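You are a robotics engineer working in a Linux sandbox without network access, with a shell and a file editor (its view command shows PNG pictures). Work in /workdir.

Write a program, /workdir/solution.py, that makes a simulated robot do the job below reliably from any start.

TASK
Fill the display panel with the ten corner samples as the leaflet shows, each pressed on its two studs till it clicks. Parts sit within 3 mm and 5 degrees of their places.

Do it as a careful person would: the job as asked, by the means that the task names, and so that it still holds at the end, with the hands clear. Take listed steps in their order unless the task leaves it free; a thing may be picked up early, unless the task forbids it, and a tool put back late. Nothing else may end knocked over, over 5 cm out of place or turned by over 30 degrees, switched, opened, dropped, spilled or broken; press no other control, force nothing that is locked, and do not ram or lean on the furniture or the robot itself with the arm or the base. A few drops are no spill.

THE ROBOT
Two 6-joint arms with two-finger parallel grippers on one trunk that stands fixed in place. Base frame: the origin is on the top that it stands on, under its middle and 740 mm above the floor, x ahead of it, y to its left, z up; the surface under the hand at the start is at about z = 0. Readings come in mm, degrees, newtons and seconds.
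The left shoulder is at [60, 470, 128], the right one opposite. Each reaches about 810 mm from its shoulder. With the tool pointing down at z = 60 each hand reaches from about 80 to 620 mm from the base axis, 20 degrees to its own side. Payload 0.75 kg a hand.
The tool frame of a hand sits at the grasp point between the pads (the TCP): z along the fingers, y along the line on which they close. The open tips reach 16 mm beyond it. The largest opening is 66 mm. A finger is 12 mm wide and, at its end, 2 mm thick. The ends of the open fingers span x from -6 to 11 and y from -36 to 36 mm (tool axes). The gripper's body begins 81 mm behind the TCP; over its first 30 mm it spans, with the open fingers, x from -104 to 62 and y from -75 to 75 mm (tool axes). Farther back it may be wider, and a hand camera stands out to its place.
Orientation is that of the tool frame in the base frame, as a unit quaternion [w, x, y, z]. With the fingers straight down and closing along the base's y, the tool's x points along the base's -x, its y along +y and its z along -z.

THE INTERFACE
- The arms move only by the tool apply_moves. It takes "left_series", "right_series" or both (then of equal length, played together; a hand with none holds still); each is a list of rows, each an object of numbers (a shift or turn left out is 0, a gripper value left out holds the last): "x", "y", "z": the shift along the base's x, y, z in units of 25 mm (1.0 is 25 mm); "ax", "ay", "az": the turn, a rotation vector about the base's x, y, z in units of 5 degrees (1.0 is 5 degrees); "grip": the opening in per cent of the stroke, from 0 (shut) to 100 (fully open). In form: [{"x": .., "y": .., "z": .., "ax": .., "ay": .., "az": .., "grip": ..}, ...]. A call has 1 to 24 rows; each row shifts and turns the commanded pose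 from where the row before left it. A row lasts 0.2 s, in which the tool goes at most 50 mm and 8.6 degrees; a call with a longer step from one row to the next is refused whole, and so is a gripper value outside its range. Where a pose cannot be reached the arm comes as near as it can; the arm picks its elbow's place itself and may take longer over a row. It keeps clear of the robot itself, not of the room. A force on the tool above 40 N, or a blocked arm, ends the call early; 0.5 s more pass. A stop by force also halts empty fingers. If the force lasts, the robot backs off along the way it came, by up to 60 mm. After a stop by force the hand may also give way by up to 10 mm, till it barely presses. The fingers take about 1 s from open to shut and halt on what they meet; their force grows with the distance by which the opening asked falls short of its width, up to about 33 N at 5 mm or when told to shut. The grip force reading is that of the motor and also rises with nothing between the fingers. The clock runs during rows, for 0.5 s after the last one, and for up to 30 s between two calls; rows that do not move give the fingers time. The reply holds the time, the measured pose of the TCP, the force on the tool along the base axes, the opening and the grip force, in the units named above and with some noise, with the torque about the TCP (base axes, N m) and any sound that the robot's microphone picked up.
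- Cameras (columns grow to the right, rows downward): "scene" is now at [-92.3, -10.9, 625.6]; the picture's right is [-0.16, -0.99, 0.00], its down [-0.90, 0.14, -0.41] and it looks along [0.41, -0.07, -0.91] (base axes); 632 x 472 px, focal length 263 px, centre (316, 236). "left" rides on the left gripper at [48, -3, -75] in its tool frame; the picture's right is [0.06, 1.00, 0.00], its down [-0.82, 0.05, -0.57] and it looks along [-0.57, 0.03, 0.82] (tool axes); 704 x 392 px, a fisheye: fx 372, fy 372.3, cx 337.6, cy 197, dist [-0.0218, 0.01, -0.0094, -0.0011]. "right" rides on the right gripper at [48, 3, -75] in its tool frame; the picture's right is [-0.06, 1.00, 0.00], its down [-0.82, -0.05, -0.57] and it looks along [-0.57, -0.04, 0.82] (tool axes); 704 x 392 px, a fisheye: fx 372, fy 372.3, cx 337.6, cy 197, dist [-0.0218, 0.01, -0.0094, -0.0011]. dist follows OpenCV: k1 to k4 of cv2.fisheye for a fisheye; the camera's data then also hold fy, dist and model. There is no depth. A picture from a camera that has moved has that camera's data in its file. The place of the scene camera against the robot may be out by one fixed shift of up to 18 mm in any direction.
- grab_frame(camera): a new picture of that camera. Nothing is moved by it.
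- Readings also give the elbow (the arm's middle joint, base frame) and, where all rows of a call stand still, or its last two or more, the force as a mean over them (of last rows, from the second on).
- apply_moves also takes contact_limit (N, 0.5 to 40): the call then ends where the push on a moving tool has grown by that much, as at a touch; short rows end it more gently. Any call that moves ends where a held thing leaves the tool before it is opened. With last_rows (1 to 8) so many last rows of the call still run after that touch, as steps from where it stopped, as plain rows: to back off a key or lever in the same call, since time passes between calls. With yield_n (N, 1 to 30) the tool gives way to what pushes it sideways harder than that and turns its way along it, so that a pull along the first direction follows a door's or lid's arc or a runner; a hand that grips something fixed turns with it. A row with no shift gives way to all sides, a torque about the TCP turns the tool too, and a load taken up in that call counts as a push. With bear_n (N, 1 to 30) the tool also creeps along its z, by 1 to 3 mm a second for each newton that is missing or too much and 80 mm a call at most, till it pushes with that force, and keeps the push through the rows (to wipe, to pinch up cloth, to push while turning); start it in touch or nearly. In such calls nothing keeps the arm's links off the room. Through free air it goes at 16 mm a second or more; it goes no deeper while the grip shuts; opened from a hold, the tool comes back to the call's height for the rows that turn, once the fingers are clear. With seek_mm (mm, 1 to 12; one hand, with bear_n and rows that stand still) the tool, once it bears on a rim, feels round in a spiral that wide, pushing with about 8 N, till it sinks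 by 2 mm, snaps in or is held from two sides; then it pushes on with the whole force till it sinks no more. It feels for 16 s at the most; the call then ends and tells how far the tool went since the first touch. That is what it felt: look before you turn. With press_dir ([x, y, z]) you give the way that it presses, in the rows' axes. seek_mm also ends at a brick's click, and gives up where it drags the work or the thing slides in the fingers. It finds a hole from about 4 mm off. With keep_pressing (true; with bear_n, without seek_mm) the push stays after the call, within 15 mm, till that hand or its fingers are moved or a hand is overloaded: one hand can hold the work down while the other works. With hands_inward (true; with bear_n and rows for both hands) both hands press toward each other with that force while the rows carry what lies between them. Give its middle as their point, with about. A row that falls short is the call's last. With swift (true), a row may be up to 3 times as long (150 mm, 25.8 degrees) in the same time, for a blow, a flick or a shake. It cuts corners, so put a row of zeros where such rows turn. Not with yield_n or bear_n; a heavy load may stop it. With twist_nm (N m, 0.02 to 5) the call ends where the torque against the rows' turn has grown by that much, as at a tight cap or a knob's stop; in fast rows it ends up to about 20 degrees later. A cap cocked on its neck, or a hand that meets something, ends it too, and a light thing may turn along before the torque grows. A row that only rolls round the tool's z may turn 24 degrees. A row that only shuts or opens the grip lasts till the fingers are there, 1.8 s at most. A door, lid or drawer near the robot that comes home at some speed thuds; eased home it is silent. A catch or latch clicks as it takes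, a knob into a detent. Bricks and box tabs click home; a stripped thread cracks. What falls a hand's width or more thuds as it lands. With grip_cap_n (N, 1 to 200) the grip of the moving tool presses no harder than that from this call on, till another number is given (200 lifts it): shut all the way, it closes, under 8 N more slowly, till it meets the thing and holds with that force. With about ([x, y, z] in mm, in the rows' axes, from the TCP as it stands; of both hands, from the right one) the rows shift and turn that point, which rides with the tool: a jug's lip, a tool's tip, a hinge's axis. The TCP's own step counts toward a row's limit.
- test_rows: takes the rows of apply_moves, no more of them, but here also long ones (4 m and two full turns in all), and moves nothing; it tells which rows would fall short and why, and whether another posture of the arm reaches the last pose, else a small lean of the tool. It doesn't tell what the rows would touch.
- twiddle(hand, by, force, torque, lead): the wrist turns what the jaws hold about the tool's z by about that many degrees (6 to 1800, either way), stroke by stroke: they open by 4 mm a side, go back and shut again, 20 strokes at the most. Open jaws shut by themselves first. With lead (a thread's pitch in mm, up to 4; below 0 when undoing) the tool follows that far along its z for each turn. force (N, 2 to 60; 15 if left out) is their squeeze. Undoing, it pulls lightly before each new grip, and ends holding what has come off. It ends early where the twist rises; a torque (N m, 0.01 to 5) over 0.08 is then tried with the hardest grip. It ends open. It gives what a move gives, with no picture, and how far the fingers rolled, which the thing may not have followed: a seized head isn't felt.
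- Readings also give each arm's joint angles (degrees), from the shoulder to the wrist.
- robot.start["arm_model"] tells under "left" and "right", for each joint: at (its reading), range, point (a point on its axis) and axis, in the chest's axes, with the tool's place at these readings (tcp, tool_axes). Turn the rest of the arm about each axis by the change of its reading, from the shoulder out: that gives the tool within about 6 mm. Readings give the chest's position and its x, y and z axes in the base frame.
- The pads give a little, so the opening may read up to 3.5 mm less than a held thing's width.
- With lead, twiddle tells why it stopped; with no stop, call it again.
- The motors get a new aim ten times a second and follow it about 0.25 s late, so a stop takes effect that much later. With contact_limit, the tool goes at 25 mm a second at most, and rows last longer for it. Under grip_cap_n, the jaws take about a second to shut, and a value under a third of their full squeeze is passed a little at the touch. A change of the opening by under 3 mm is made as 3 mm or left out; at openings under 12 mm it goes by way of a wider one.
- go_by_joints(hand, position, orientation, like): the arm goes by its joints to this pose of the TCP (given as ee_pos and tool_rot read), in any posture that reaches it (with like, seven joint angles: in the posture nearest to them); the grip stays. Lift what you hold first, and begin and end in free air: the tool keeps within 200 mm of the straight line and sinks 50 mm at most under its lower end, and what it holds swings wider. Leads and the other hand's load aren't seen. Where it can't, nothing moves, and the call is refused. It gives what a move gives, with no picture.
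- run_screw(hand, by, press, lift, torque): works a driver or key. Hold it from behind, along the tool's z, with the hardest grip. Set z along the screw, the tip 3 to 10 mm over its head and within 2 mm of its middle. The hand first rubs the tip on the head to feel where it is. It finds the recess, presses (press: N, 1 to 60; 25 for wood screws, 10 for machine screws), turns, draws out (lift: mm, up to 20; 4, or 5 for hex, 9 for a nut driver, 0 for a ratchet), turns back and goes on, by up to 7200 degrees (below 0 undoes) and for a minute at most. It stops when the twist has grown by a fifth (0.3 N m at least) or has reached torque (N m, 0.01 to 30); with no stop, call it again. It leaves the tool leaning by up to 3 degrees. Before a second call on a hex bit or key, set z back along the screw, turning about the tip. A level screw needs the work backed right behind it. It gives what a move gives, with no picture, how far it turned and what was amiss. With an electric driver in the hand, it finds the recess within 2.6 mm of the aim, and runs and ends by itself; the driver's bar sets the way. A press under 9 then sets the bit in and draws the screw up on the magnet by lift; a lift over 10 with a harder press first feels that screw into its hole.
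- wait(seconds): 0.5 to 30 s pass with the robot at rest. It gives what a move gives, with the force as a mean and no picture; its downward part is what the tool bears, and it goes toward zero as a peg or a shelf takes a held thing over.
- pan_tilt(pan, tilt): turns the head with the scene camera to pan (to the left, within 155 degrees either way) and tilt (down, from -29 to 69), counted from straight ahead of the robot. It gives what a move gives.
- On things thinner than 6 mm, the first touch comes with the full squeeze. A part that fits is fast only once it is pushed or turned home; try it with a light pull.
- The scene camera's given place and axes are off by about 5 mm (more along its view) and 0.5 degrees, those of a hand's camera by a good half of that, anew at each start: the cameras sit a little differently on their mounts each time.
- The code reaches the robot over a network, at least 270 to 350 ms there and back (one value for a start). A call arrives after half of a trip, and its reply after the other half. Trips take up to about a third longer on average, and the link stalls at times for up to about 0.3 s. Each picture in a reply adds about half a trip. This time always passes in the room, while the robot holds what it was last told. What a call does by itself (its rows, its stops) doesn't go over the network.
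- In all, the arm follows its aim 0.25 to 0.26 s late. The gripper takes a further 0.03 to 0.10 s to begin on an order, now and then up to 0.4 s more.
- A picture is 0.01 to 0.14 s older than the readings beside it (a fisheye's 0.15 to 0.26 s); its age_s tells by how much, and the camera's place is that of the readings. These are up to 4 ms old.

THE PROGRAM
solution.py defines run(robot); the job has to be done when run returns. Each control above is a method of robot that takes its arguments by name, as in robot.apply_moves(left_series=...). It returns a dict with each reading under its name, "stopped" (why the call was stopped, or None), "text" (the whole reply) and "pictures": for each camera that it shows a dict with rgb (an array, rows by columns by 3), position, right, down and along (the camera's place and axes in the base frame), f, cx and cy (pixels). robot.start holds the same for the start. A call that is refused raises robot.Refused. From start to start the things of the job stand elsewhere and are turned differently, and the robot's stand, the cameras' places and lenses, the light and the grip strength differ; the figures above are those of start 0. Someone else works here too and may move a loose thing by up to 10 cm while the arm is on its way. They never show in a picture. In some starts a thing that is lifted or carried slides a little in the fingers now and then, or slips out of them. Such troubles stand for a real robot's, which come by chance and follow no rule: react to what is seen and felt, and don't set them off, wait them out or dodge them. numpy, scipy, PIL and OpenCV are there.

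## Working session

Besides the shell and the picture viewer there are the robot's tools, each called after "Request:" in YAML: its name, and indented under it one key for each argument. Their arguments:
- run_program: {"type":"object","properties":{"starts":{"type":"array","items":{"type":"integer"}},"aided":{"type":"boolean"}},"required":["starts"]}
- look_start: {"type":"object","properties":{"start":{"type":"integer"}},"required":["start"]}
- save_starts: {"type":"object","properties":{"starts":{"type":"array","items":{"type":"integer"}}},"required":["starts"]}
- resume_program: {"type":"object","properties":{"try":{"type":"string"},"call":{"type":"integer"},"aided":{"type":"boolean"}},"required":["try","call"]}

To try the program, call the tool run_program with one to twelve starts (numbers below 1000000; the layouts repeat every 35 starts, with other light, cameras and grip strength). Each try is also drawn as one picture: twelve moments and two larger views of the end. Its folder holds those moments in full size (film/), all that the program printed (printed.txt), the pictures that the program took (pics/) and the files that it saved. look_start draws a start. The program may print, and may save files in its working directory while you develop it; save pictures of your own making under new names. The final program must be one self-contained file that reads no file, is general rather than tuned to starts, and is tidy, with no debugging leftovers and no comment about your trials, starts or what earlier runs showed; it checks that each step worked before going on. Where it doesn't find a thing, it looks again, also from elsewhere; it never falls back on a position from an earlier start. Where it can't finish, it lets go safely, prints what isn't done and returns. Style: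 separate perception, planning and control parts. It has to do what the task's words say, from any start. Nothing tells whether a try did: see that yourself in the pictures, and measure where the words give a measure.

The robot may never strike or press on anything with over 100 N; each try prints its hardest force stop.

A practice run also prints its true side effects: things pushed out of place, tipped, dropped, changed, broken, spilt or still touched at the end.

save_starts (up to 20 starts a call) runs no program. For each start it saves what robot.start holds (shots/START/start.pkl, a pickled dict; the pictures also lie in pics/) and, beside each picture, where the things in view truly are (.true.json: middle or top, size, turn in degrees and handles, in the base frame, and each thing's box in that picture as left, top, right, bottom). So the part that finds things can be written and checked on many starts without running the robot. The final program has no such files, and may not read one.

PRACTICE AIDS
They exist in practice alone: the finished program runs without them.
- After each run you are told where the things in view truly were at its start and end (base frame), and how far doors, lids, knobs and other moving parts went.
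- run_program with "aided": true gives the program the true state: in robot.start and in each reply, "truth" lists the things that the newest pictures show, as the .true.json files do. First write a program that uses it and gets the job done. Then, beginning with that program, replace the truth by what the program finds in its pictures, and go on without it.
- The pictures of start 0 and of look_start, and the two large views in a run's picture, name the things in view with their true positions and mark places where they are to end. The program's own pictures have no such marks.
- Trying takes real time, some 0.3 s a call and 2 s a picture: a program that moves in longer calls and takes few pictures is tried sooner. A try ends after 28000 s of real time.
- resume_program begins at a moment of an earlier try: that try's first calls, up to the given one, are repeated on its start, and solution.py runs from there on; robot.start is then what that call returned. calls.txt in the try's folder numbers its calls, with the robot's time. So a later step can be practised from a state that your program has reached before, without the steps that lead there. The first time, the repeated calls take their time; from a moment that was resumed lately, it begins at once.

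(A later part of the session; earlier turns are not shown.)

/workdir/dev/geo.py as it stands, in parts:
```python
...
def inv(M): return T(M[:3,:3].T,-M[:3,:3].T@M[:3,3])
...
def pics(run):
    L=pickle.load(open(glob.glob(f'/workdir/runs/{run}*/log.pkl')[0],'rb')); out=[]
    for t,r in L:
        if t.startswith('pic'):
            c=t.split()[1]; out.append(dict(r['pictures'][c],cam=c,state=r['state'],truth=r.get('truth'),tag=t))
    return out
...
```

```bash
mkdir -p /workdir/src; cd /workdir/src; cat > a_geometry.py <<'E'
"""Fill the display panel with the ten corner samples, as the leaflet shows.

Lengths are in mm, angles in degrees, forces in N. A pose is a 4 x 4 matrix.
"Read" poses come from the motors; "true" poses are the calibrated ones.
"""
from dataclasses import dataclass, field
from itertools import product

import cv2
import numpy as np
from scipy import ndimage
from scipy.optimize import linprog
from scipy.spatial.transform import Rotation


# ======================================================================
# Geometry
# ======================================================================

def pose(position=(0, 0, 0), turn=(0, 0, 0)):
    """The pose with this position and this rotation vector."""
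    matrix = np.eye(4)
    matrix[:3, :3] = cv2.Rodrigues(np.radians(np.asarray(turn, float)))[0]
    matrix[:3, 3] = position
    return matrix


def frame(axes, position):
    matrix = np.eye(4)
    matrix[:3, :3] = axes
    matrix[:3, 3] = position
    return matrix


def flat_pose(x, y, z, yaw):
    return pose((x, y, z), (0, 0, yaw))


def invert(matrix):
    return frame(matrix[:3, :3].T, -matrix[:3, :3].T @ matrix[:3, 3])


def transform(matrix, points):
    return np.asarray(points) @ matrix[:3, :3].T + matrix[:3, 3]


def step_pose(step):
    """The pose of a step: three shifts and a rotation vector."""
    return pose(step[:3], step[3:])


def step_of(matrix):
    return np.r_[matrix[:3, 3], np.degrees(Rotation.from_matrix(matrix[:3, :3]).as_rotvec())]


def shifted(matrix, shift):
    return pose(shift) @ matrix


def raised(matrix, height):
    return shifted(matrix, (0, 0, height))


def yaw_of(matrix):
    return np.degrees(np.arctan2(matrix[1, 0], matrix[0, 0]))


def tilt_of(matrix):
    return np.degrees(np.arccos(np.clip(matrix[2, 2], -1, 1)))


def unit(vectors):
    return vectors / (np.linalg.norm(vectors, axis=-1, keepdims=True) + 1e-12)


def grid(*axes):
    """Every combination of the values on these axes, one a row."""
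    return np.stack(np.meshgrid(*axes, indexing="ij"), -1).reshape(-1, len(axes)).astype(float)


def span(reach, step):
    """Evenly spaced values from -reach to reach, zero among them."""
    count = int(round(reach / step))
    return np.arange(-count, count + 1) * float(step)


def jacobian(function, point, delta=1e-3):
    base = function(point)
    return np.stack([(function(point + delta * e) - base) / delta for e in np.eye(len(point))], 1)


class Linkage:
    """An arm's joints: waist, shoulder, elbow, forearm roll, wrist and tool roll."""

    USED = [0, 1, 3, 4, 5, 6]

    def __init__(self, model, chest):
        points = np.array(model["point"])
        upper = points[3] - points[1]
        self.shoulder = points[1] + chest
        self.upper = np.linalg.norm(upper)
        self.crank = np.degrees(np.arccos(upper[2] / self.upper)) - model["at"][1]
        self.fore = np.linalg.norm(points[5] - points[3])
        self.hand = np.linalg.norm(model["tcp"] - points[5])
        self.limits = np.array(model["range"])[self.USED]
        mirror = np.sign(model["axis"][0][2])
        self.signs = np.array([mirror, 1, 1, mirror, 1, mirror])

    def chain(self, joints):
        """The tool's pose, a point on each joint's axis, and those axes."""
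        waist = pose(self.shoulder, (0, 0, joints[0]))
        elbow = transform(waist @ pose(turn=(0, joints[1] + self.crank, 0)), (0, 0, self.upper))
        fore = frame(waist[:3, :3], elbow) @ pose(turn=(0, joints[1] + joints[2], 0))
        wrist = fore @ pose((0, 0, self.fore), (0, 0, joints[3])) @ pose(turn=(0, joints[4], 0))
        tool = wrist @ pose((0, 0, self.hand), (0, 0, joints[5]))
        points = np.array([self.shoulder, self.shoulder, elbow, elbow, wrist[:3, 3], wrist[:3, 3]])
        axes = np.array([waist[:3, 2], waist[:3, 1], waist[:3, 1], fore[:3, 2], wrist[:3, 1], tool[:3, 2]])
        return tool, points, axes

    def tool(self, joints):
        return self.chain(joints)[0]

    def joints(self, tool):
        """The joint angles of a tool pose; beyond reach the arm comes out stretched."""
        x, y, z = tool[:3, 3] - self.hand * tool[:3, 2] - self.shoulder
        cosine = (x * x + y * y + z * z - self.upper ** 2 - self.fore ** 2) / (2 * self.upper * self.fore)
        bend = np.arccos(np.clip(cosine, -1, 1))
        rise = np.arctan2(np.hypot(x, y), z)
        rise -= np.arctan2(self.fore * np.sin(bend), self.upper + self.fore * np.cos(bend))
        waist, rise, bend = np.degrees([np.arctan2(y, x), rise, bend])
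        rest = invert(pose(turn=(0, 0, waist)) @ pose(turn=(0, rise + bend, 0))) @ tool
        wrist = np.degrees([np.arctan2(rest[1, 2], rest[0, 2]), np.arccos(np.clip(rest[2, 2], -1, 1)),
                            np.arctan2(rest[2, 1], -rest[2, 0])])
        return np.r_[waist, rise - self.crank, bend + self.crank, wrist]

    def margin(self, joints):
        """The angle left to the nearest joint stop, or to a nearly stretched elbow."""
        stops = min((joints - self.limits[:, 0]).min(), (self.limits[:, 1] - joints).min())
        return min(stops, joints[2] - self.crank - 22)

    def torques(self, joints, force, at=None):
        """The joint torques (N m) with which the arm exerts a force, at the TCP unless told."""
        tool, points, axes = self.chain(joints)
        levers = (tool[:3, 3] if at is None else at) - points
        return (np.cross(levers, force) * axes).sum(1) / 1000

    def loads(self, joints):
        """How the arm's own weight loads each joint, on a scale of about one."""
        tool, points, _ = self.chain(joints)
        arm = self.torques(joints, (0, 0, -2), points[4])
        hand = self.torques(joints, (0, 0, -5), tool[:3, 3])
        return np.r_[arm[:3], hand[3:]]
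E
cat > d_control.py <<'E'


# ======================================================================
# Control
# ======================================================================

class Arm:
    """Moves one arm in read poses, making up for the sag and friction of its joints."""

    ROW_SHIFT, ROW_TURN, ROWS = 45.0, 8.2, 24
    FRICTION = np.array([0.10, 0.62, 0.50, 0.20, 0.20, 0.15])
    NEAR = np.array([0.04, 0.08, 0.08, 0.10, 0.10, 0.15])
    SAG = np.array([0.0, -1.5, -0.1, 0.0, 0.0, 0.0])
    GIVE = np.array([0.13, 0.13, 0.13, 0.5, 0.5, 0.5])

    def __init__(self, robot, side):
        self.robot, self.side = robot, side
        self.linkage = Linkage(robot.start["arm_model"][side], np.array(robot.start["chest position"]))
        self.clicks = 0
        self.bias = np.zeros(6)
        self.absorb(robot.start)
        self.command = self.read
        self.in_step = False

    def absorb(self, reply):
        """Keep this arm's readings from a reply."""
        w, x, y, z = reply[self.side + "_tool_rot"]
        self.read = frame(Rotation.from_quat([x, y, z, w]).as_matrix(), reply[self.side + "_ee_pos"])
        self.joints = self.linkage.joints(self.read)
        self.force = np.array(reply.get(self.side + "_mean force", reply[self.side + "_contact_force"]))
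        self.width = reply[self.side + "_width"]
        self.stopped = reply["stopped"]
        self.clicks += any(word in str(reply.get("heard", "")) for word in ("snap", "click"))
        self.reply = reply

    def sag(self, joints):
        return self.SAG * self.linkage.loads(joints) + self.bias

    def rows(self, start, goal, pace):
        shift = goal[:3, 3] - start[:3, 3]
        turn = step_of(goal @ invert(start))[3:]
        count = int(max(1, np.ceil(np.linalg.norm(shift) / pace), np.ceil(np.linalg.norm(turn) / self.ROW_TURN)))
        values = np.r_[shift / 25, turn / 5] / count
        return [dict(zip(("x", "y", "z", "ax", "ay", "az"), values.tolist())) for _ in range(count)]

    def send(self, commands=(), opening=None, rest=0, pace=ROW_SHIFT, **options):
        """Lead the command through these poses; False if the robot stopped on the way."""
        rows = []
        for goal in commands:
            rows += self.rows(self.command, goal, pace)
            self.command = goal
        rows += [{} for _ in range(rest)]
        if opening is not None:
            rows = rows or [{}]
            rows[0]["grip"] = float(np.clip(100 * opening / STROKE, 0, 100))
        for first in range(0, len(rows), self.ROWS):
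            self.absorb(self.robot.apply_moves(**{self.side + "_series": rows[first:first + self.ROWS]}, **options))
            if self.stopped:
                break
        if self.stopped or "bear_n" in options:
            self.command, self.in_step = self.linkage.tool(self.joints + self.sag(self.joints)), False
        return not self.stopped

    def resync(self):
        """In free air, make the robot's commanded pose a known one again."""
        self.bias = np.zeros(6)
        goal = self.linkage.tool(self.joints + self.sag(self.joints))
        x, y, z, w = Rotation.from_matrix(goal[:3, :3]).as_quat().tolist()
        like = np.insert(self.joints * self.linkage.signs, 2, 0).tolist()
        self.absorb(self.robot.go_by_joints(hand=self.side, position=goal[:3, 3].tolist(),
                                            orientation=[w, x, y, z], like=like))
        self.command, self.in_step = goal, True

    def aim(self, joints, start):
        """The command that brings the joints from start to these angles."""
        way = np.clip((joints - start) / self.NEAR / 2, -1, 1)
        return joints + self.sag(joints) + self.FRICTION * way

    def learn(self, before):
        """After a free move, see how far the joints rest from their commands."""
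        lag = self.linkage.joints(self.command) - self.joints - self.sag(self.joints)
        moved = self.joints - before
        sliding = np.abs(moved) > 3 * self.NEAR
        self.bias += lag - np.where(sliding, self.FRICTION * np.sign(moved), np.clip(lag, -self.FRICTION, self.FRICTION))

    def travel(self, goals, opening=None, rest=1, pace=ROW_SHIFT):
        """Go through read poses in straight lines, turning the way that the joints allow."""
        commands, start, last = [], self.joints, self.command
        for goal in goals:
            before, joints = start, self.linkage.joints(goal)
            first, final = self.linkage.joints(last), self.aim(joints, start)
            end = self.linkage.tool(final)
            count = int(max(np.abs(final - first).max() // 24, np.linalg.norm((end - last)[:3, 3]) // 135)) + 1
            for share in np.arange(1, count + 1) / count:
                axes = self.linkage.tool(first + share * (final - first))[:3, :3]
                commands.append(frame(axes, last[:3, 3] + share * (end - last)[:3, 3]))
            start, last = joints, end
        arrived = self.send(commands, opening, rest, pace)
        if arrived:
            self.learn(before)
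        return arrived

    def settle(self, goal, within=0.7, tries=4):
        """Correct until the read pose is at the goal; the height may be twice as far off."""
        for _ in range(tries):
            shift = (goal - self.read)[:3, 3] * (1, 1, 0.5)
            turn = step_of(goal @ invert(self.read))[3:]
            if max(np.linalg.norm(shift), np.linalg.norm(turn)) < within or not self.travel([goal]):
                break

    def pushing(self, joints, force):
        """The command with which the arm, held at these angles, exerts this force."""
        torques = self.linkage.torques(joints, force)
        return self.linkage.tool(joints + self.sag(joints) + self.GIVE * torques
                                 + self.FRICTION * np.clip(torques, -1, 1))
E
cd /workdir; cat > tmp/t_kin.py <<'E'
import pickle,numpy as np
exec(open('src/a_geometry.py').read())
np.set_printoptions(precision=2,suppress=True,linewidth=200)
for s in (0,1,7,15):
    st=pickle.load(open(f'shots/{s}/start.pkl','rb'))
    for h in('left','right'):
        L=Linkage(st['arm_model'][h],np.array(st['chest position']))
        w,x,y,z=st[h+'_tool_rot']; M=frame(Rotation.from_quat([x,y,z,w]).as_matrix(),st[h+'_ee_pos'])
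        q=L.joints(M); p=st['pictures'][h]; U,_,V=np.linalg.svd(np.array([p['right'],p['down'],p['along']]).T)
        print(L.shoulder,round(L.upper,2),round(L.crank,2),round(L.fore,2),round(L.hand,2),q*L.signs-np.array(st[h+'_joint angles'])[L.USED],abs(L.tool(q)-M).max()<1e-6,step_of(invert(M)@frame(U@V,p['position'])),p['f'],p['cx'],p['cy'])
print(L.loads(q))
E
python tmp/t_kin.py
```

```text
[ 60.  470.  128.1] 305.88 11.23 300.04 199.72 [-0.03  0.03  0.04 -0.07  0.06  0.03] True [ 47.98  -3.1  -74.06 -28.22 -26.53  83.74] 372.0 337.6 197.0
[  60.  -470.   128.1] 305.88 11.23 299.96 199.82 [-0.   -0.07  0.16 -0.1  -0.16 -0.05] True [ 47.88   4.13 -75.76 -26.87 -28.55  90.4 ] 372.0 337.6 197.0
[ 59.9 470.  128. ] 305.84 11.23 300.08 199.73 [ 0.02 -0.03 -0.02 -0.11 -0.03 -0.04] True [ 47.58  -2.45 -73.86 -27.99 -26.3   83.59] 372.0 337.6 197.0
[  59.9 -470.   128. ] 305.91 11.23 299.94 199.72 [ 0.04  0.   -0.04 -0.06 -0.06  0.01] True [ 46.45   2.82 -75.87 -26.82 -28.39  90.26] 372.0 337.6 197.0
[ 60.  470.1 127.8] 305.86 11.23 299.97 199.73 [ 0.01 -0.12  0.12 -0.03 -0.17  0.06] True [ 47.17  -3.69 -74.07 -28.04 -26.4   83.68] 372.0 337.6 197.0
[  60.  -469.9  127.8] 305.9 11.24 299.98 199.72 [ 0.02 -0.04  0.02 -0.05 -0.04 -0.01] True [ 48.69   3.09 -75.84 -26.75 -28.61  90.27] 372.0 337.6 197.0
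[ 60.1 470.  128. ] 305.9 11.22 299.96 199.73 [-0.02 -0.1   0.2  -0.08 -0.08  0.01] True [ 47.58  -2.25 -73.96 -27.97 -26.48  83.65] 372.0 337.6 197.0
[  60.1 -470.   128. ] 305.91 11.24 299.94 199.72 [ 0.04 -0.04  0.07 -0.11 -0.01  0.09] True [ 46.2    2.68 -75.67 -26.77 -28.51  90.24] 372.0 337.6 197.0
[ 0.    0.64  0.56  0.   -0.01 -0.  ]
```

```bash
cd /workdir/src; cat > b_picture.py <<'E'


# ======================================================================
# Perception: pictures and model fitting
# ======================================================================

class Picture:
    """A camera's picture with its lens model and its read pose."""

    def __init__(self, data):
        self.rgb = np.ascontiguousarray(data["rgb"], np.uint8)
        self.focal = np.array([data["f"], data.get("fy", data["f"])], np.float32)
        self.centre = np.array([data["cx"], data["cy"]], np.float32)
        self.fisheye = np.array(data["dist"], np.float32) if data.get("model") == "fisheye" else None
        left, _, right = np.linalg.svd(np.array([data["right"], data["down"], data["along"]]).T)
        self.camera = frame(left @ right, data["position"])
        self.tone = np.log(cv2.GaussianBlur(self.rgb.astype(np.float32), (0, 0), 0.7) + 10)
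        self.clear = np.ones(self.rgb.shape[:2], np.float32)

    def project(self, points):
        """The pixels of points given in the camera's frame."""
        across, depth = points[..., :2], points[..., 2:]
        if self.fisheye is None:
            return across / np.maximum(depth, 1) * self.focal + self.centre
        radius = np.hypot(across[..., :1], across[..., 1:]) + 1e-6
        angle = np.minimum(np.arctan2(radius, depth), 1.3)
        k, square = self.fisheye, angle * angle
        bent = angle * (1 + square * (k[0] + square * (k[1] + square * (k[2] + square * k[3]))))
        return across * (bent / radius) * self.focal + self.centre

    def cover(self, outline, margin):
        """Mark what lies within an outline (points in the camera's frame) as hidden."""
        pixels = np.round(self.project(outline)).astype(np.int32)
        cv2.fillPoly(self.clear, [pixels], 0)
        cv2.polylines(self.clear, [pixels], True, 0, 2 * margin + 1)

    def shows(self, points):
        return look_up(self.clear, self.project(points)) > 0.99


def look_up(image, pixels):
    """An image's values at these pixels; zero outside it."""
    flat = np.asarray(pixels, np.float32).reshape(-1, 2)
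    width = 4096
    padded = np.full((len(flat) // width + 1, width, 2), -9, np.float32)
    padded.reshape(-1, 2)[:len(flat)] = flat
    values = cv2.remap(image, padded, None, cv2.INTER_LINEAR)
    return values.reshape(-1, *image.shape[2:])[:len(flat)].reshape(pixels.shape[:-1] + image.shape[2:])


@dataclass
class Matches:
    """Model points, the pixels where they were seen, and the directions in which that counts."""
    points: np.ndarray
    pixels: np.ndarray
    normals: np.ndarray
    weights: np.ndarray

    def __add__(self, other):
        return Matches(*(np.concatenate([a, b]) for a, b in zip(vars(self).values(), vars(other).values())))

    def errors(self, picture, placed):
        return ((picture.project(transform(placed, self.points)) - self.pixels) * self.normals).sum(1)


@dataclass
class Fit:
    """A thing's pose in a camera's frame, how well it is known, and the share of it that was seen."""
    placed: np.ndarray
    information: np.ndarray
    support: float
    count: int


def cross_sections(picture, image, placed, points, tangents, reach):
    """Cut an image across model lines; each cut is a mean over a short piece of its line."""
    pixels = picture.project(transform(placed, points))
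    along = picture.project(transform(placed, points + tangents)) - pixels
    normals = unit(along)[:, ::-1] * (-1, 1)
    offsets = span(reach, 0.5)
    cuts = pixels[:, None] + normals[:, None] * offsets[:, None]
    values = np.mean([look_up(image, cuts + share * along[:, None]) for share in (-1, -0.5, 0, 0.5, 1)], 0)
    return pixels, normals, offsets, values


def nearest_peaks(response, offsets, least):
    """For each cut, the offset and height of the peak that is strong and near its middle."""
    before, here, after = response[:, :-2], response[:, 1:-1], response[:, 2:]
    nearness = np.exp(-(offsets[1:-1] / offsets[-1]) ** 2 * 1.5)
    merit = np.where((here >= before) & (here > after), here / (here + 2 * least) * nearness, 0)
    best = np.arange(len(response)), merit.argmax(1)
    a, b, c = before[best], here[best], after[best]
    offset = offsets[1:-1][best[1]] + 0.25 * (a - c) / np.minimum(a - 2 * b + c, -1e-9)
    found = (merit[best] > 0) & (b > least)
    return np.where(found, offset, 0), np.where(found, b, 0)


def match_edges(picture, placed, points, tangents, reach, least=0.012):
    """Match model edges with steps of brightness or colour."""
    pixels, normals, offsets, tones = cross_sections(picture, picture.tone, placed, points, tangents, reach + 1)
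    slopes = (tones[:, 2:] - tones[:, :-2])
    grey = slopes.mean(2)
    response = np.sqrt(grey ** 2 + 3 * ((slopes - grey[..., None]) ** 2).sum(2))
    offset, height = nearest_peaks(response, offsets[1:-1], least)
    return Matches(points, pixels + normals * offset[:, None], normals, height / (height + 2 * least))


def fit_pose(picture, match, start, expected, covariance, reaches, noise=0.5):
    """Refine a pose against a picture, near an expected pose, matching within ever smaller reaches."""
    placed, prior = start, np.linalg.inv(covariance)
    for reach in reaches:
        matches = match(placed, reach)
        scale = max(reach / 4, 0.6)
        for _ in range(3):
            errors = matches.errors(picture, placed)
            slopes = jacobian(lambda step: matches.errors(picture, placed @ step_pose(step)), np.zeros(6))
            weights = matches.weights / (1 + (errors / scale) ** 2) ** 2 / max(noise, scale / 2) ** 2
            information = slopes.T @ (slopes * weights[:, None])
            pull = slopes.T @ (weights * errors) + prior @ step_of(invert(expected) @ placed)
            placed = placed @ step_pose(-np.linalg.solve(information + prior, pull))
    agreed = (matches.weights > 0) & (np.abs(matches.errors(picture, placed)) < 1.0)
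    return Fit(placed, information, agreed.sum() / max(len(agreed), 1), int(agreed.sum()))
E
cat > b_panel.py <<'E'


# ======================================================================
# Perception: the panel
# ======================================================================

PANEL_HALF = np.array([152.5, 135.0])
PANEL_FACE_HALF = np.array([146.7, 129.5])
PANEL_TOP, STUD_HEIGHT = 25.0, 6.0
ROW_PITCH, COLUMN_OFFSET, FIRST_STUDS, STUD_OFFSET, MARK_AHEAD = 50.0, 64.0, 91.9, 22.63, 37.4


def stud_middle(row, column):
    """The point between a place's two studs, in the panel's frame. Column 1 is the left, -1 the right."""
    return np.array([FIRST_STUDS - ROW_PITCH * row, COLUMN_OFFSET * column, 0.0])


def panel_pattern():
    """Points and tangents of the printed chevrons and of the face's border, and the studs."""
    middles = [stud_middle(row, column) for row in range(5) for column in (1, -1)]
    arms = unit(np.array([[-1.0, 1, 0], [-1, -1, 0]]))
    marks = np.array([(middle + (MARK_AHEAD, 0, 0) + way * arm, 1.5 * arm)
                      for middle in middles for arm in arms for way in np.linspace(4, 70, 12)])
    studs = np.array([middle + (0, side * STUD_OFFSET, 1.9) for middle in middles for side in (1, -1)])
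    x, y = PANEL_FACE_HALF
    border = [((s * x, t * y, 0), (0, 2, 0)) for s in (1, -1) for t in span(0.96, 0.06) if s < 0 or abs(t) > 0.65]
    border += [((t * x, s * y, 0), (2, 0, 0)) for s in (1, -1) for t in span(0.96, 0.06)]
    return marks, studs, np.array(border, float)


MARKS, STUDS, BORDER = panel_pattern()


class PanelView:
    """Finds the panel's pattern in one picture. Seated samples hide parts of it."""

    def __init__(self, picture, seated=()):
        self.picture, self.seated = picture, seated
        around = np.log(cv2.medianBlur(picture.rgb, 9).astype(np.float32).mean(2) + 10)
        self.ridges = np.maximum(around - picture.tone.mean(2), 0)
        around = np.log(cv2.medianBlur(picture.rgb, 31).astype(np.float32) + 10)
        brass = (picture.tone - around) @ np.float32([1, 0, -1]) > 0.22
        brass = ndimage.binary_fill_holes(cv2.morphologyEx(brass.astype(np.uint8), cv2.MORPH_CLOSE, np.ones((3, 3))))
        _, _, stats, middles = cv2.connectedComponentsWithStats(brass.astype(np.uint8))
        width, height, area = stats[:, 2:5].T
        round_ones = (area > 12) & (area < 600) & (area > 0.55 * width * height)
        self.blobs = middles[round_ones & (np.maximum(width, height) < 2.2 * np.minimum(width, height))]

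    def visible(self, placed, points):
        seen = self.picture.shows(transform(placed, points))
        eye = invert(placed)[:3, 3]
        for moulding, place in self.seated:
            back = invert(place)
            seen &= ~moulding.hides(transform(back, points), transform(back, eye), margin=1.0)
        return seen

    def match(self, placed, reach):
        picture = self.picture
        points, tangents = MARKS[self.visible(placed, MARKS[:, 0])].transpose(1, 0, 2)
        pixels, normals, offsets, cuts = cross_sections(picture, self.ridges, placed, points, tangents, reach)
        offset, height = nearest_peaks(cuts, offsets, 0.045)
        matches = Matches(points, pixels + normals * offset[:, None], normals, 1.0 * (height > 0))
        points, tangents = BORDER[self.visible(placed, BORDER[:, 0])].transpose(1, 0, 2)
        border = match_edges(picture, placed, points, tangents, reach)
        border.weights *= 0.3
        matches += border
        studs = STUDS[self.visible(placed, STUDS)]
        if len(studs) and len(self.blobs):
            gaps = np.linalg.norm(picture.project(transform(placed, studs))[:, None] - self.blobs, axis=2)
            for axis in np.eye(2):
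                matches += Matches(studs, self.blobs[gaps.argmin(1)], np.tile(axis, (len(studs), 1)),
                                   0.5 * (gaps.min(1) < reach + 1))
        return matches

    def search(self, placed, reach, turn):
        """The pose, within a reach and a turn of this one, at which the chevrons fit best."""
        scale = self.picture.focal[0] / np.linalg.norm(placed[:3, 3])
        blurred = cv2.GaussianBlur(np.minimum(self.ridges, 0.12) * self.picture.clear, (0, 0), max(1.6 * scale, 0.8))
        shifts = grid(span(reach, 2), span(reach, 2), span(min(reach, 10), 5))
        best, top = placed, -1
        for yaw in span(turn, 1.5):
            turned = placed @ flat_pose(0, 0, 0, yaw)
            points = transform(turned, MARKS[1::3, 0]) + (shifts @ placed[:3, :3].T)[:, None]
            scores = look_up(blurred, self.picture.project(points.astype(np.float32))).sum(1)
            if scores.max() > top:
                best, top = placed @ flat_pose(*shifts[scores.argmax()], yaw), scores.max()
        return best

    def fit(self, expected, covariance):
        """The panel's pose in the camera's frame, searched as widely as it is uncertain."""
        spread = np.sqrt(np.diag(covariance))
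        start = expected
        if spread[:2].max() > 2.0:
            start = self.search(expected, min(3 * spread[:2].max(), 36), min(3 * spread[5], 9))
        return fit_pose(self.picture, self.match, start, expected, 4 * covariance, (10, 8, 5, 3, 2.5))


class Calibration:
    """A Kalman filter over the errors of both arms and the panel's place, fed with panel pictures.

    An arm's errors are joint offsets, joint flex under its own weight, a small part that changes
    from posture to posture, and the camera's seat on the hand.
    """

    OFFSET, FLEX, WANDER, SEAT = slice(0, 6), slice(6, 12), slice(12, 18), slice(18, 24)
    SPREAD = np.r_[[2.0] * 6, [1.0] * 6, [0.04] * 6, [3.0] * 3, [0.35] * 3]
    BLOCK = {"left": slice(0, 24), "right": slice(24, 48)}
    PANEL = slice(48, 51)

    def __init__(self, linkages, mounts):
        self.linkages, self.mounts = linkages, mounts
        self.state = np.zeros(51)
        self.covariance = np.diag(np.r_[self.SPREAD, self.SPREAD, 1, 1, 1] ** 2)
        self.last_joints = {side: np.zeros(6) for side in linkages}

    def joint_errors(self, side, joints, state=None):
        own = (self.state if state is None else state)[self.BLOCK[side]]
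        return own[self.OFFSET] + own[self.FLEX] * self.linkages[side].loads(joints) + own[self.WANDER]

    def true_tool(self, side, read, state=None):
        joints = self.linkages[side].joints(read)
        return self.linkages[side].tool(joints + self.joint_errors(side, joints, state))

    def read_joints(self, side, tool):
        """The joint readings at which the tool truly has this pose."""
        true = self.linkages[side].joints(tool)
        joints = true - self.joint_errors(side, true)
        joints = true - self.joint_errors(side, joints)
        joints[5] = (joints[5] + 180) % 360 - 180
        return joints

    def read_tool(self, side, tool):
        return self.linkages[side].tool(self.read_joints(side, tool))

    def mount(self, side, state=None):
        """The camera's pose in the tool's frame."""
        own = (self.state if state is None else state)[self.BLOCK[side]]
        return self.mounts[side] @ step_pose(own[self.SEAT])

    def camera(self, side, picture, state=None):
        """The true pose of the hand camera that took a picture."""
        read = picture.camera @ invert(self.mounts[side])
        return self.true_tool(side, read, state) @ self.mount(side, state)

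    def panel(self, state=None):
        x, y, yaw = (self.state if state is None else state)[self.PANEL]
        return flat_pose(x, y, PANEL_TOP, yaw)

    def place_panel(self, place, shift, turn):
        """Start afresh about the panel: it is at this pose, give or take a shift and a turn."""
        self.state[self.PANEL] = *place[:2, 3], yaw_of(place)
        self.covariance[self.PANEL] = self.covariance[:, self.PANEL] = 0
        self.doubt_panel(shift, turn)

    def doubt_panel(self, shift, turn):
        self.covariance[self.PANEL, self.PANEL] += np.diag([shift, shift, turn]) ** 2

    def forget_posture(self, side, joints):
        """What was learnt in one posture fades with the way that the joints have gone since."""
        kept = np.exp(-np.linalg.norm(joints - self.last_joints[side]) / 30)
        own = np.arange(51)[self.BLOCK[side]][self.WANDER]
        self.state[own] *= kept
        self.covariance[own] *= kept
        self.covariance[:, own] *= kept
        self.covariance[own, own] += (1 - kept ** 2) * self.SPREAD[self.WANDER] ** 2
        self.last_joints[side] = joints

    def observe(self, side, picture, seated=()):
        """Fit the panel in a hand camera's picture and learn from it. None if it isn't there."""
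        self.forget_posture(side, self.linkages[side].joints(picture.camera @ invert(self.mounts[side])))

        def predicted(state):
            return invert(self.camera(side, picture, state)) @ self.panel(state)

        expected = predicted(self.state)
        slopes = jacobian(lambda state: step_of(invert(expected) @ predicted(state)), self.state)
        fit = PanelView(picture, seated).fit(expected, slopes @ self.covariance @ slopes.T)
        if fit.count < 12 or fit.support < 0.45:
            return None
        noise = np.linalg.inv(fit.information + 1e-4 * np.eye(6))
        state = self.state
        for _ in range(3):
            def misfit(values):
                return step_of(invert(fit.placed) @ predicted(values))
            slopes = jacobian(misfit, state)
            gain = self.covariance @ slopes.T @ np.linalg.inv(slopes @ self.covariance @ slopes.T + noise)
            state = self.state - gain @ (misfit(state) + slopes @ (self.state - state))
        kept = np.eye(51) - gain @ slopes
        self.state, self.covariance = state, kept @ self.covariance @ kept.T + gain @ noise @ gain.T
        return fit
E
cd /workdir; cat > dev/lib.py <<'E'
"""Development loader: the program's parts, joined, plus helpers."""
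import pickle, glob, json, os, time, sys
ORDER=['a_geometry','b_picture','b_sample','b_panel','b_survey','c_planning','d_control','e_job']
STROKE=66.0
for _n in ORDER:
    _p=f'/workdir/src/{_n}.py'
    if os.path.exists(_p): exec(compile(open(_p).read(),_p,'exec'))
np.set_printoptions(precision=2,suppress=True,linewidth=220)
def readpose(r,h):
    w,x,y,z=r[h+'_tool_rot']; return frame(Rotation.from_quat([x,y,z,w]).as_matrix(),r[h+'_ee_pos'])
def newcal(st):
    L={h:Linkage(st['arm_model'][h],np.array(st['chest position'])) for h in('left','right')}
    return Calibration(L,{h:invert(readpose(st,h))@Picture(st['pictures'][h]).camera for h in L})
def save(n,rgb): cv2.imwrite('/workdir/tmp/'+n,np.ascontiguousarray(rgb[...,::-1]))
def tile(ims,cols):
    h=max(i.shape[0] for i in ims); w=max(i.shape[1] for i in ims); M=np.zeros((-(-len(ims)//cols)*h,cols*w,3),np.uint8)
    for k,i in enumerate(ims): r,c=divmod(k,cols); M[r*h:r*h+i.shape[0],c*w:c*w+i.shape[1]]=i
    return M
def down(yaw,lean=0): return pose(turn=(0,0,yaw))@pose(turn=(0,180-lean,0))
E
cat > tmp/t_cal.py <<'E'
import sys; sys.path.insert(0,'/workdir/dev')
from lib import *
import geo
st=pickle.load(open('shots/1/start.pkl','rb')); C=newcal(st); C.place_panel(flat_pose(365,-5,25,1),10,2)
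P=[p for i,p in enumerate(geo.pics('005')) if i in(0,1,2,3,4,5,6,7,8,9,10,19,20,21,22)]
for p in P:
    t=time.time(); pic=Picture(p); h=p['cam']; pic.clear[:]=cv2.erode((cv2.medianBlur(pic.rgb,9).max(2)>55).astype(np.uint8),np.ones((9,9)))
    pre=invert(C.panel())@C.camera(h,pic); f=C.observe(h,pic)
    if f is None: print('none'); continue
    post=invert(C.panel())@C.camera(h,pic); sd=np.sqrt(np.diag(C.covariance))
    print(h,f.count,round(f.support,2),'innov',(invert(f.placed)-pre)[:3,3],step_of(invert(f.placed)@invert(pre))[3:],'res',(invert(f.placed)-post)[:3,3],'panel',C.state[48:],'seat',C.state[C.BLOCK[h]][18:21],sd[C.BLOCK[h]][18:21],round(time.time()-t,2))
print(C.state[:48].reshape(8,6)); print(sd[:48].reshape(8,6))
E
OMP_NUM_THREADS=1 timeout 300 python tmp/t_cal.py
```

```text
right 288 0.99 innov [10.56  0.55  7.7 ] [1.47 1.67 2.73] res [0.04 0.01 0.01] panel [355.85 -10.78  -0.17] seat [ 0.55  0.97 -0.46] [2.9  2.92 2.93] 1.13
right 193 1.0 innov [-0.74 -0.35 -0.06] [ 0.08  0.   -0.04] res [-0.05 -0.09 -0.02] panel [355.65 -11.41  -0.14] seat [0.36 0.74 0.17] [2.89 2.9  2.79] 0.46
right 219 0.96 innov [-1.12  2.1   0.65] [-0.03 -0.02 -0.03] res [-0.04 -0.03 -0.05] panel [356.29 -11.76   0.25] seat [ 0.24  0.2  -2.52] [2.89 2.13 2.04] 0.44
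right 208 0.96 innov [-0.21  0.13 -0.08] [-0.   -0.02 -0.01] res [-0.03  0.02 -0.02] panel [356.23 -12.2    0.24] seat [-0.14 -0.12 -2.87] [2.8  1.98 1.8 ] 0.46
right 138 0.92 innov [ 1.   -0.48 -0.21] [ 0.04  0.13 -0.01] res [ 0.02 -0.04 -0.05] panel [355.34 -13.1    0.22] seat [-1.08 -0.71 -3.4 ] [0.51 0.93 1.26] 0.45
right 123 0.85 innov [ 0.33  0.1  -0.37] [0.03 0.06 0.04] res [ 0.08 -0.   -0.09] panel [355.5  -12.38   0.07] seat [-1.12 -0.33 -4.05] [0.5  0.81 0.99] 0.46
right 80 0.9 innov [-0.07 -0.11  0.4 ] [ 0.04 -0.02  0.03] res [-0.02 -0.06  0.05] panel [355.45 -12.12   0.05] seat [-1.03 -0.25 -4.23] [0.48 0.77 0.94] 0.42
right 155 0.99 innov [ 0.21 -0.32  0.35] [ 0.03 -0.02 -0.01] res [ 0.02 -0.06  0.  ] panel [355.28 -11.93   0.03] seat [-0.99 -0.3  -4.28] [0.44 0.61 0.76] 0.48
right 51 0.98 innov [-0.97  0.2  -0.38] [-0.1   0.18  0.05] res [0.03 0.06 0.15] panel [354.84 -11.84   0.13] seat [-1.35 -0.08 -4.51] [0.38 0.55 0.74] 0.42
right 110 0.93 innov [ 0.61 -0.12 -0.01] [ 0.08  0.02 -0.05] res [ 0.09 -0.02 -0.07] panel [354.7  -11.85   0.15] seat [-1.38 -0.2  -4.53] [0.32 0.51 0.65] 0.44
right 151 0.86 innov [-0.27  0.1   0.1 ] [-0.    0.01 -0.02] res [-0.04  0.02  0.03] panel [354.61 -11.86   0.17] seat [-1.4  -0.23 -4.55] [0.31 0.49 0.63] 0.44
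left 276 1.0 innov [-2.25  4.5  -2.23] [ 2.16 -0.68  1.3 ] res [-0.02  0.   -0.01] panel [357.81 -13.94  -0.23] seat [ 0.5  -0.3   0.02] [2.76 2.9  2.89] 1.11
left 199 0.98 innov [ 1.94 -1.34  1.92] [-0.27 -0.03  0.1 ] res [0.02 0.01 0.01] panel [356.83 -13.35  -0.11] seat [1.7  0.4  1.79] [2.29 2.15 1.94] 0.47
left 105 0.96 innov [ 1.68 -0.63 -0.07] [-0.01 -0.21  0.05] res [-0.04  0.01 -0.03] panel [356.27 -12.96  -0.04] seat [3.56 0.9  1.3 ] [0.54 0.9  0.97] 0.43
left 161 0.9 innov [-0.21 -0.13 -0.07] [-0.06 -0.02  0.02] res [-0.02 -0.01 -0.01] panel [356.44 -13.17  -0.06] seat [3.49 1.1  1.19] [0.51 0.8  0.94] 0.44
[[-0.38 -0.22 -0.25  1.71  1.01 -1.02]
 [ 0.    0.37 -0.09 -0.18 -0.2   0.  ]
 [-0.   -0.   -0.01 -0.01 -0.01 -0.01]
 [ 3.49  1.1   1.19  0.15  0.2   0.05]
 [-0.84  0.29 -0.28  2.56  0.65 -1.35]
 [ 0.   -0.25  0.3  -0.01 -0.21  0.  ]
 [ 0.01 -0.    0.01  0.02  0.    0.01]
 [-1.4  -0.3  -4.47 -0.44  0.15  0.05]]
[[0.08 0.45 0.54 0.07 0.14 0.37]
 [1.   0.32 0.86 0.32 0.59 1.  ]
 [0.03 0.03 0.04 0.04 0.04 0.04]
 [0.51 0.8  0.94 0.06 0.21 0.29]
 [0.1  0.26 0.32 0.03 0.09 0.35]
 [1.   0.18 0.58 0.21 0.33 1.  ]
 [0.02 0.03 0.03 0.03 0.03 0.03]
 [0.31 0.45 0.59 0.03 0.2  0.28]]
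```

```bash
cd /workdir; cat >> dev/lib.py <<'E'
class Spy:
    """Wraps the robot: logs every call and its reply."""
    def __init__(s,robot):
        s.robot=robot; s.start=robot.start; s.Refused=robot.Refused; s.log=[('start',{},robot.start)]; s.last=robot.start; s.note=None
    def __getattr__(s,n):
        f=getattr(s.robot,n)
        def g(**k):
            r=f(**k); s.log.append((n,dict(k,note=s.note),r)); s.note=None
            if 'left_ee_pos' in r: s.last=r
            return r
        return g
    def save(s): pickle.dump(s.log,open('log.pkl','wb'))
    def truth(s,n):
        for _,_,r in s.log[::-1]:
            for t in r.get('truth',[]):
                if t['name'].startswith(n): return t
def truepose(t):
    a=t['yaw']+90
    return flat_pose(*t['centre'][:2],t['foot_top_z'][0],a)@flat_pose(t['size'][1]/2,0,0,135)
def crude(pic):
    pic.clear[:]=cv2.erode((cv2.medianBlur(pic.rgb,9).max(2)>55).astype(np.uint8),np.ones((9,9))); return pic
def runlog(n): return pickle.load(open(glob.glob(f'/workdir/runs/{n}*/log.pkl')[0],'rb'))
E
cat > solution.py <<'E'
import sys; sys.path.insert(0,'/workdir/dev')
from lib import *
def run(robot):
    R=Spy(robot)
    try: go(R)
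    finally: R.save()
def go(R):
    A={h:Arm(R,h) for h in('left','right')}; C=newcal(R.start); C.place_panel(flat_pose(362,-10,25,1),10,2)
    def rep(a,goal,tag):
        print(tag,R.last['t'],'err',(a.read-goal)[:3,3],step_of(a.read@invert(goal))[3:],'bias',a.bias,'q',a.joints.round(0),a.stopped or '')
    for h,s in(('left',1),('right',-1)):
        a=A[h]; a.resync(); g=shifted(down(0),(260,470*s,200)); a.travel([g]); rep(a,g,'park')
    R.pan_tilt(pan=0,tilt=58); R.grab_frame(camera='scene')
    for h,s in(('left',1),('right',-1)):
        a=A[h]
        for p,yaw,lean in (((290,10*s,170),0,0),((400,70*s,100),-135*s,0),((260,50*s,90),-45*s,-15)):
            g=shifted(down(yaw,lean),p); a.travel([g],rest=2); rep(a,g,'view')
            pic=crude(Picture(R.grab_frame(camera=h)['pictures'][h])); pre=invert(C.panel())@C.camera(h,pic); f=C.observe(h,pic)
            print('   ',f and (f.count,round(f.support,2),(invert(f.placed)-pre)[:3,3]),C.state[48:],C.state[C.BLOCK[h]][18:21],np.sqrt(np.diag(C.covariance))[C.BLOCK[h]][18:21])
        for p,yaw,lean in (((455,32*s,85),-135*s,0),((355,-61*s,85),135*s,-18)) :
            g=shifted(down(yaw,lean),p); print('margin',a.linkage.margin(a.linkage.joints(g)))
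            a.travel([g]); rep(a,g,'over')
            g=raised(g,-12); a.travel([g]); rep(a,g,'lower')
            for k in range(2): a.travel([g]); rep(a,g,'  again')
            g=shifted(g,(1.5,-1,-6)); a.travel([g]); rep(a,g,'lower')
            for k in range(2): a.travel([g]); rep(a,g,'  again')
            a.travel([raised(g,30)])
        g=shifted(down(0),(260,470*s,200)); a.travel([raised(a.read,60),g])
    a=A['right']; R.pan_tilt(pan=0,tilt=45)
    base=pose((170,60,390))@pose(turn=(0,45,0))@pose(turn=(-90,0,0))
    for roll in(0,90):
        g=base@pose(turn=(0,0,roll)); print(a.linkage.joints(g)); a.travel([g],opening=66 if roll else 30,rest=4); R.grab_frame(camera='scene'); rep(a,g,'show')
    a.send(opening=30,rest=4); R.grab_frame(camera='scene')
E
```

```text
(no output)
```

Request:
run_program:
  starts: [12]
  aided: true

```text
start 12: the program ran to its end; ended at 119 s after 61 calls; force stops 0; side effects: none; picture: runs/015_start12/film.png
truly, at the start (base frame, mm): gold corner sample middle [517.0, 344.0, 19.0], turned 42.0 degrees; black corner sample middle [464.0, 210.0, 18.0], turned -89.0 degrees; red corner sample middle [358.0, -240.0, 18.0], turned -77.0 degrees; white corner sample middle [358.0, 210.0, 18.0], turned -91.0 degrees; green corner sample middle [253.0, -240.0, 18.0], turned -92.0 degrees; blue corner sample middle [215.0, -434.0, 19.0], turned -55.0 degrees; silver corner sample middle [507.0, -394.0, 18.0], turned 75.0 degrees; brown corner sample middle [252.0, 210.0, 19.0], turned -94.0 degrees; pink corner sample middle [213.0, 377.0, 18.0], turned -98.0 degrees; orange corner sample middle [463.0, -240.0, 18.0], turned -76.0 degrees; display panel middle [357.0, -15.0, 20.0], turned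 -90.0 degrees; sample job board middle [357.0, -15.0, 5.0], turned -90.0 degrees; leaflet middle [642.0, -4.0, 133.0], turned -90.0 degrees
truly, at the end (base frame, mm): gold corner sample middle [517.0, 344.0, 19.0], turned 42.0 degrees; black corner sample middle [464.0, 210.0, 18.0], turned -89.0 degrees; red corner sample middle [358.0, -240.0, 18.0], turned -77.0 degrees; white corner sample middle [358.0, 210.0, 18.0], turned -91.0 degrees; green corner sample middle [253.0, -240.0, 18.0], turned -92.0 degrees; blue corner sample middle [215.0, -434.0, 19.0], turned -55.0 degrees; silver corner sample middle [507.0, -394.0, 18.0], turned 75.0 degrees; brown corner sample middle [252.0, 210.0, 19.0], turned -94.0 degrees; pink corner sample middle [213.0, 377.0, 18.0], turned -98.0 degrees; orange corner sample middle [463.0, -240.0, 18.0], turned -76.0 degrees; yellow shirt middle [424.0, 509.0, 36.0], its own corners (two of the hem, then the upper outer ends) [[319.0, 494.0, 6.0], [408.0, 469.0, 6.0], [493.0, 448.0, 12.0], [353.0, 565.0, 5.0]], the middle of its top edge [525.0, 559.0, 12.0], 21% lying open; shirt tray middle [422.0, 505.0, 45.0], turned -90.0 degrees; display panel middle [357.0, -15.0, 20.0], turned -90.0 degrees; sample job board middle [357.0, -15.0, 5.0], turned -90.0 degrees
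gin -22.0
over 79.4 err [-4.  -5.4  2.8] [ 0.46 -0.69 -0.03] bias [ -0.02   6.22 -11.17   0.15   5.65   0.01] q [ 48.  57.  24.  -0.  98. -87.] 
lower 80.7 err [-5.6 -4.5  0.2] [-0.02  0.26 -0.13] bias [-0.02  1.83 -3.01 -0.04  1.08 -0.12] q [ 48.  58.  26.   0.  97. -87.] 
  again 81.9 err [-1.2 -1.9  5. ] [ 0.5  -0.58 -0.03] bias [-0.02  3.48 -5.21 -0.04  2.39 -0.12] q [ 48.  60.  21.  -0.  99. -87.] 
  again 83.2 err [-2.5 -3.1 -0.8] [-0.04 -0.11 -0.03] bias [-0.02  3.48 -5.44 -0.04  2.42 -0.12] q [ 48.  60.  22.  -0.  98. -87.] 
lower 84.5 err [-2.7 -1.6 -2.3] [-0.   -0.    0.08] bias [-0.11  3.11 -6.   -0.04  2.74 -0.12] q [ 48.  60.  23.   0.  97. -87.] 
  again 85.7 err [-2.4 -2.8 -1.6] [-0.17  0.19  0.23] bias [-0.11  1.91 -3.76 -0.04  1.44 -0.03] q [ 48.  60.  22.   0.  98. -87.] 
  again 86.9 err [-1.5 -2.4 -1.4] [ 0.11 -0.04 -0.18] bias [-0.11  4.48 -7.6  -0.04  3.45 -0.03] q [ 48.  60.  23.   0.  97. -87.] 
margin 14.168397432962337
over 91.6 err [3.  7.2 3.7] [ 0.01 -0.15 -0.4 ] bias [-0.23  0.52 -1.4   0.16  0.17 -0.37] q [  63.   46.   47.   -6.   70. -161.] 
lower 92.8 err [ 0.4  0.6 -0.2] [ 0.32 -0.2   0.19] bias [-0.21  0.66 -1.78  0.16  0.8  -0.37] q [  63.   44.   54.   -6.   65. -161.] 
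  again 94.1 err [0.3 1.4 4.4] [0.33 0.05 0.33] bias [-0.21  0.66 -1.04 -0.4   0.34  0.06] q [  63.   44.   53.   -6.   66. -161.] 
  again 95.3 err [ 1.6 -0.9  1.9] [-0.18 -0.37 -0.19] bias [-0.2   0.66 -0.84  0.07  0.05 -0.14] q [  63.   44.   53.   -6.   66. -160.] 
lower 96.6 err [-1.7  0.   1. ] [0.25 0.03 0.06] bias [-0.3   1.09 -1.47 -0.05  0.45 -0.2 ] q [  63.   44.   55.   -6.   64. -161.] 
  again 97.8 err [ 3.1 -0.6  2.1] [ 0.15 -0.23 -0.24] bias [-0.06  1.11 -1.17 -0.05  0.36 -0.2 ] q [  62.   44.   54.   -6.   64. -161.] 
  again 99.0 err [ 0.1 -1.5 -2.5] [-0.1   0.28  0.  ] bias [ 0.09  1.11 -1.7  -0.36  0.75 -0.19] q [  62.   44.   55.   -6.   64. -161.] 
[  71.57   -1.69   99.28  111.63   19.88 -157.86]
show 113.8 err [  64.2 -288.4  -97.9] [-27.82  41.21 -20.79] bias [-0.52  0.97 -0.57 -0.02 -0.3  -0.34] q [ 28. -38. 128.  51.  59. -73.] stopped in row 16 (right hand): the arm was blocked (upper arm on something outside); the commanded pose is now the measured one
[ 71.57  -1.69  99.28 111.63  19.88 -67.86]
show 115.7 err [  73.  -277.8  -90.5] [-31.79 -43.64   1.32] bias [-0.52  0.97 -0.57 -0.02 -0.3  -0.34] q [ 29. -37. 128.  55.  55. -72.] stopped in row 3 (right hand): the arm was blocked; the commanded pose is now the measured one
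```

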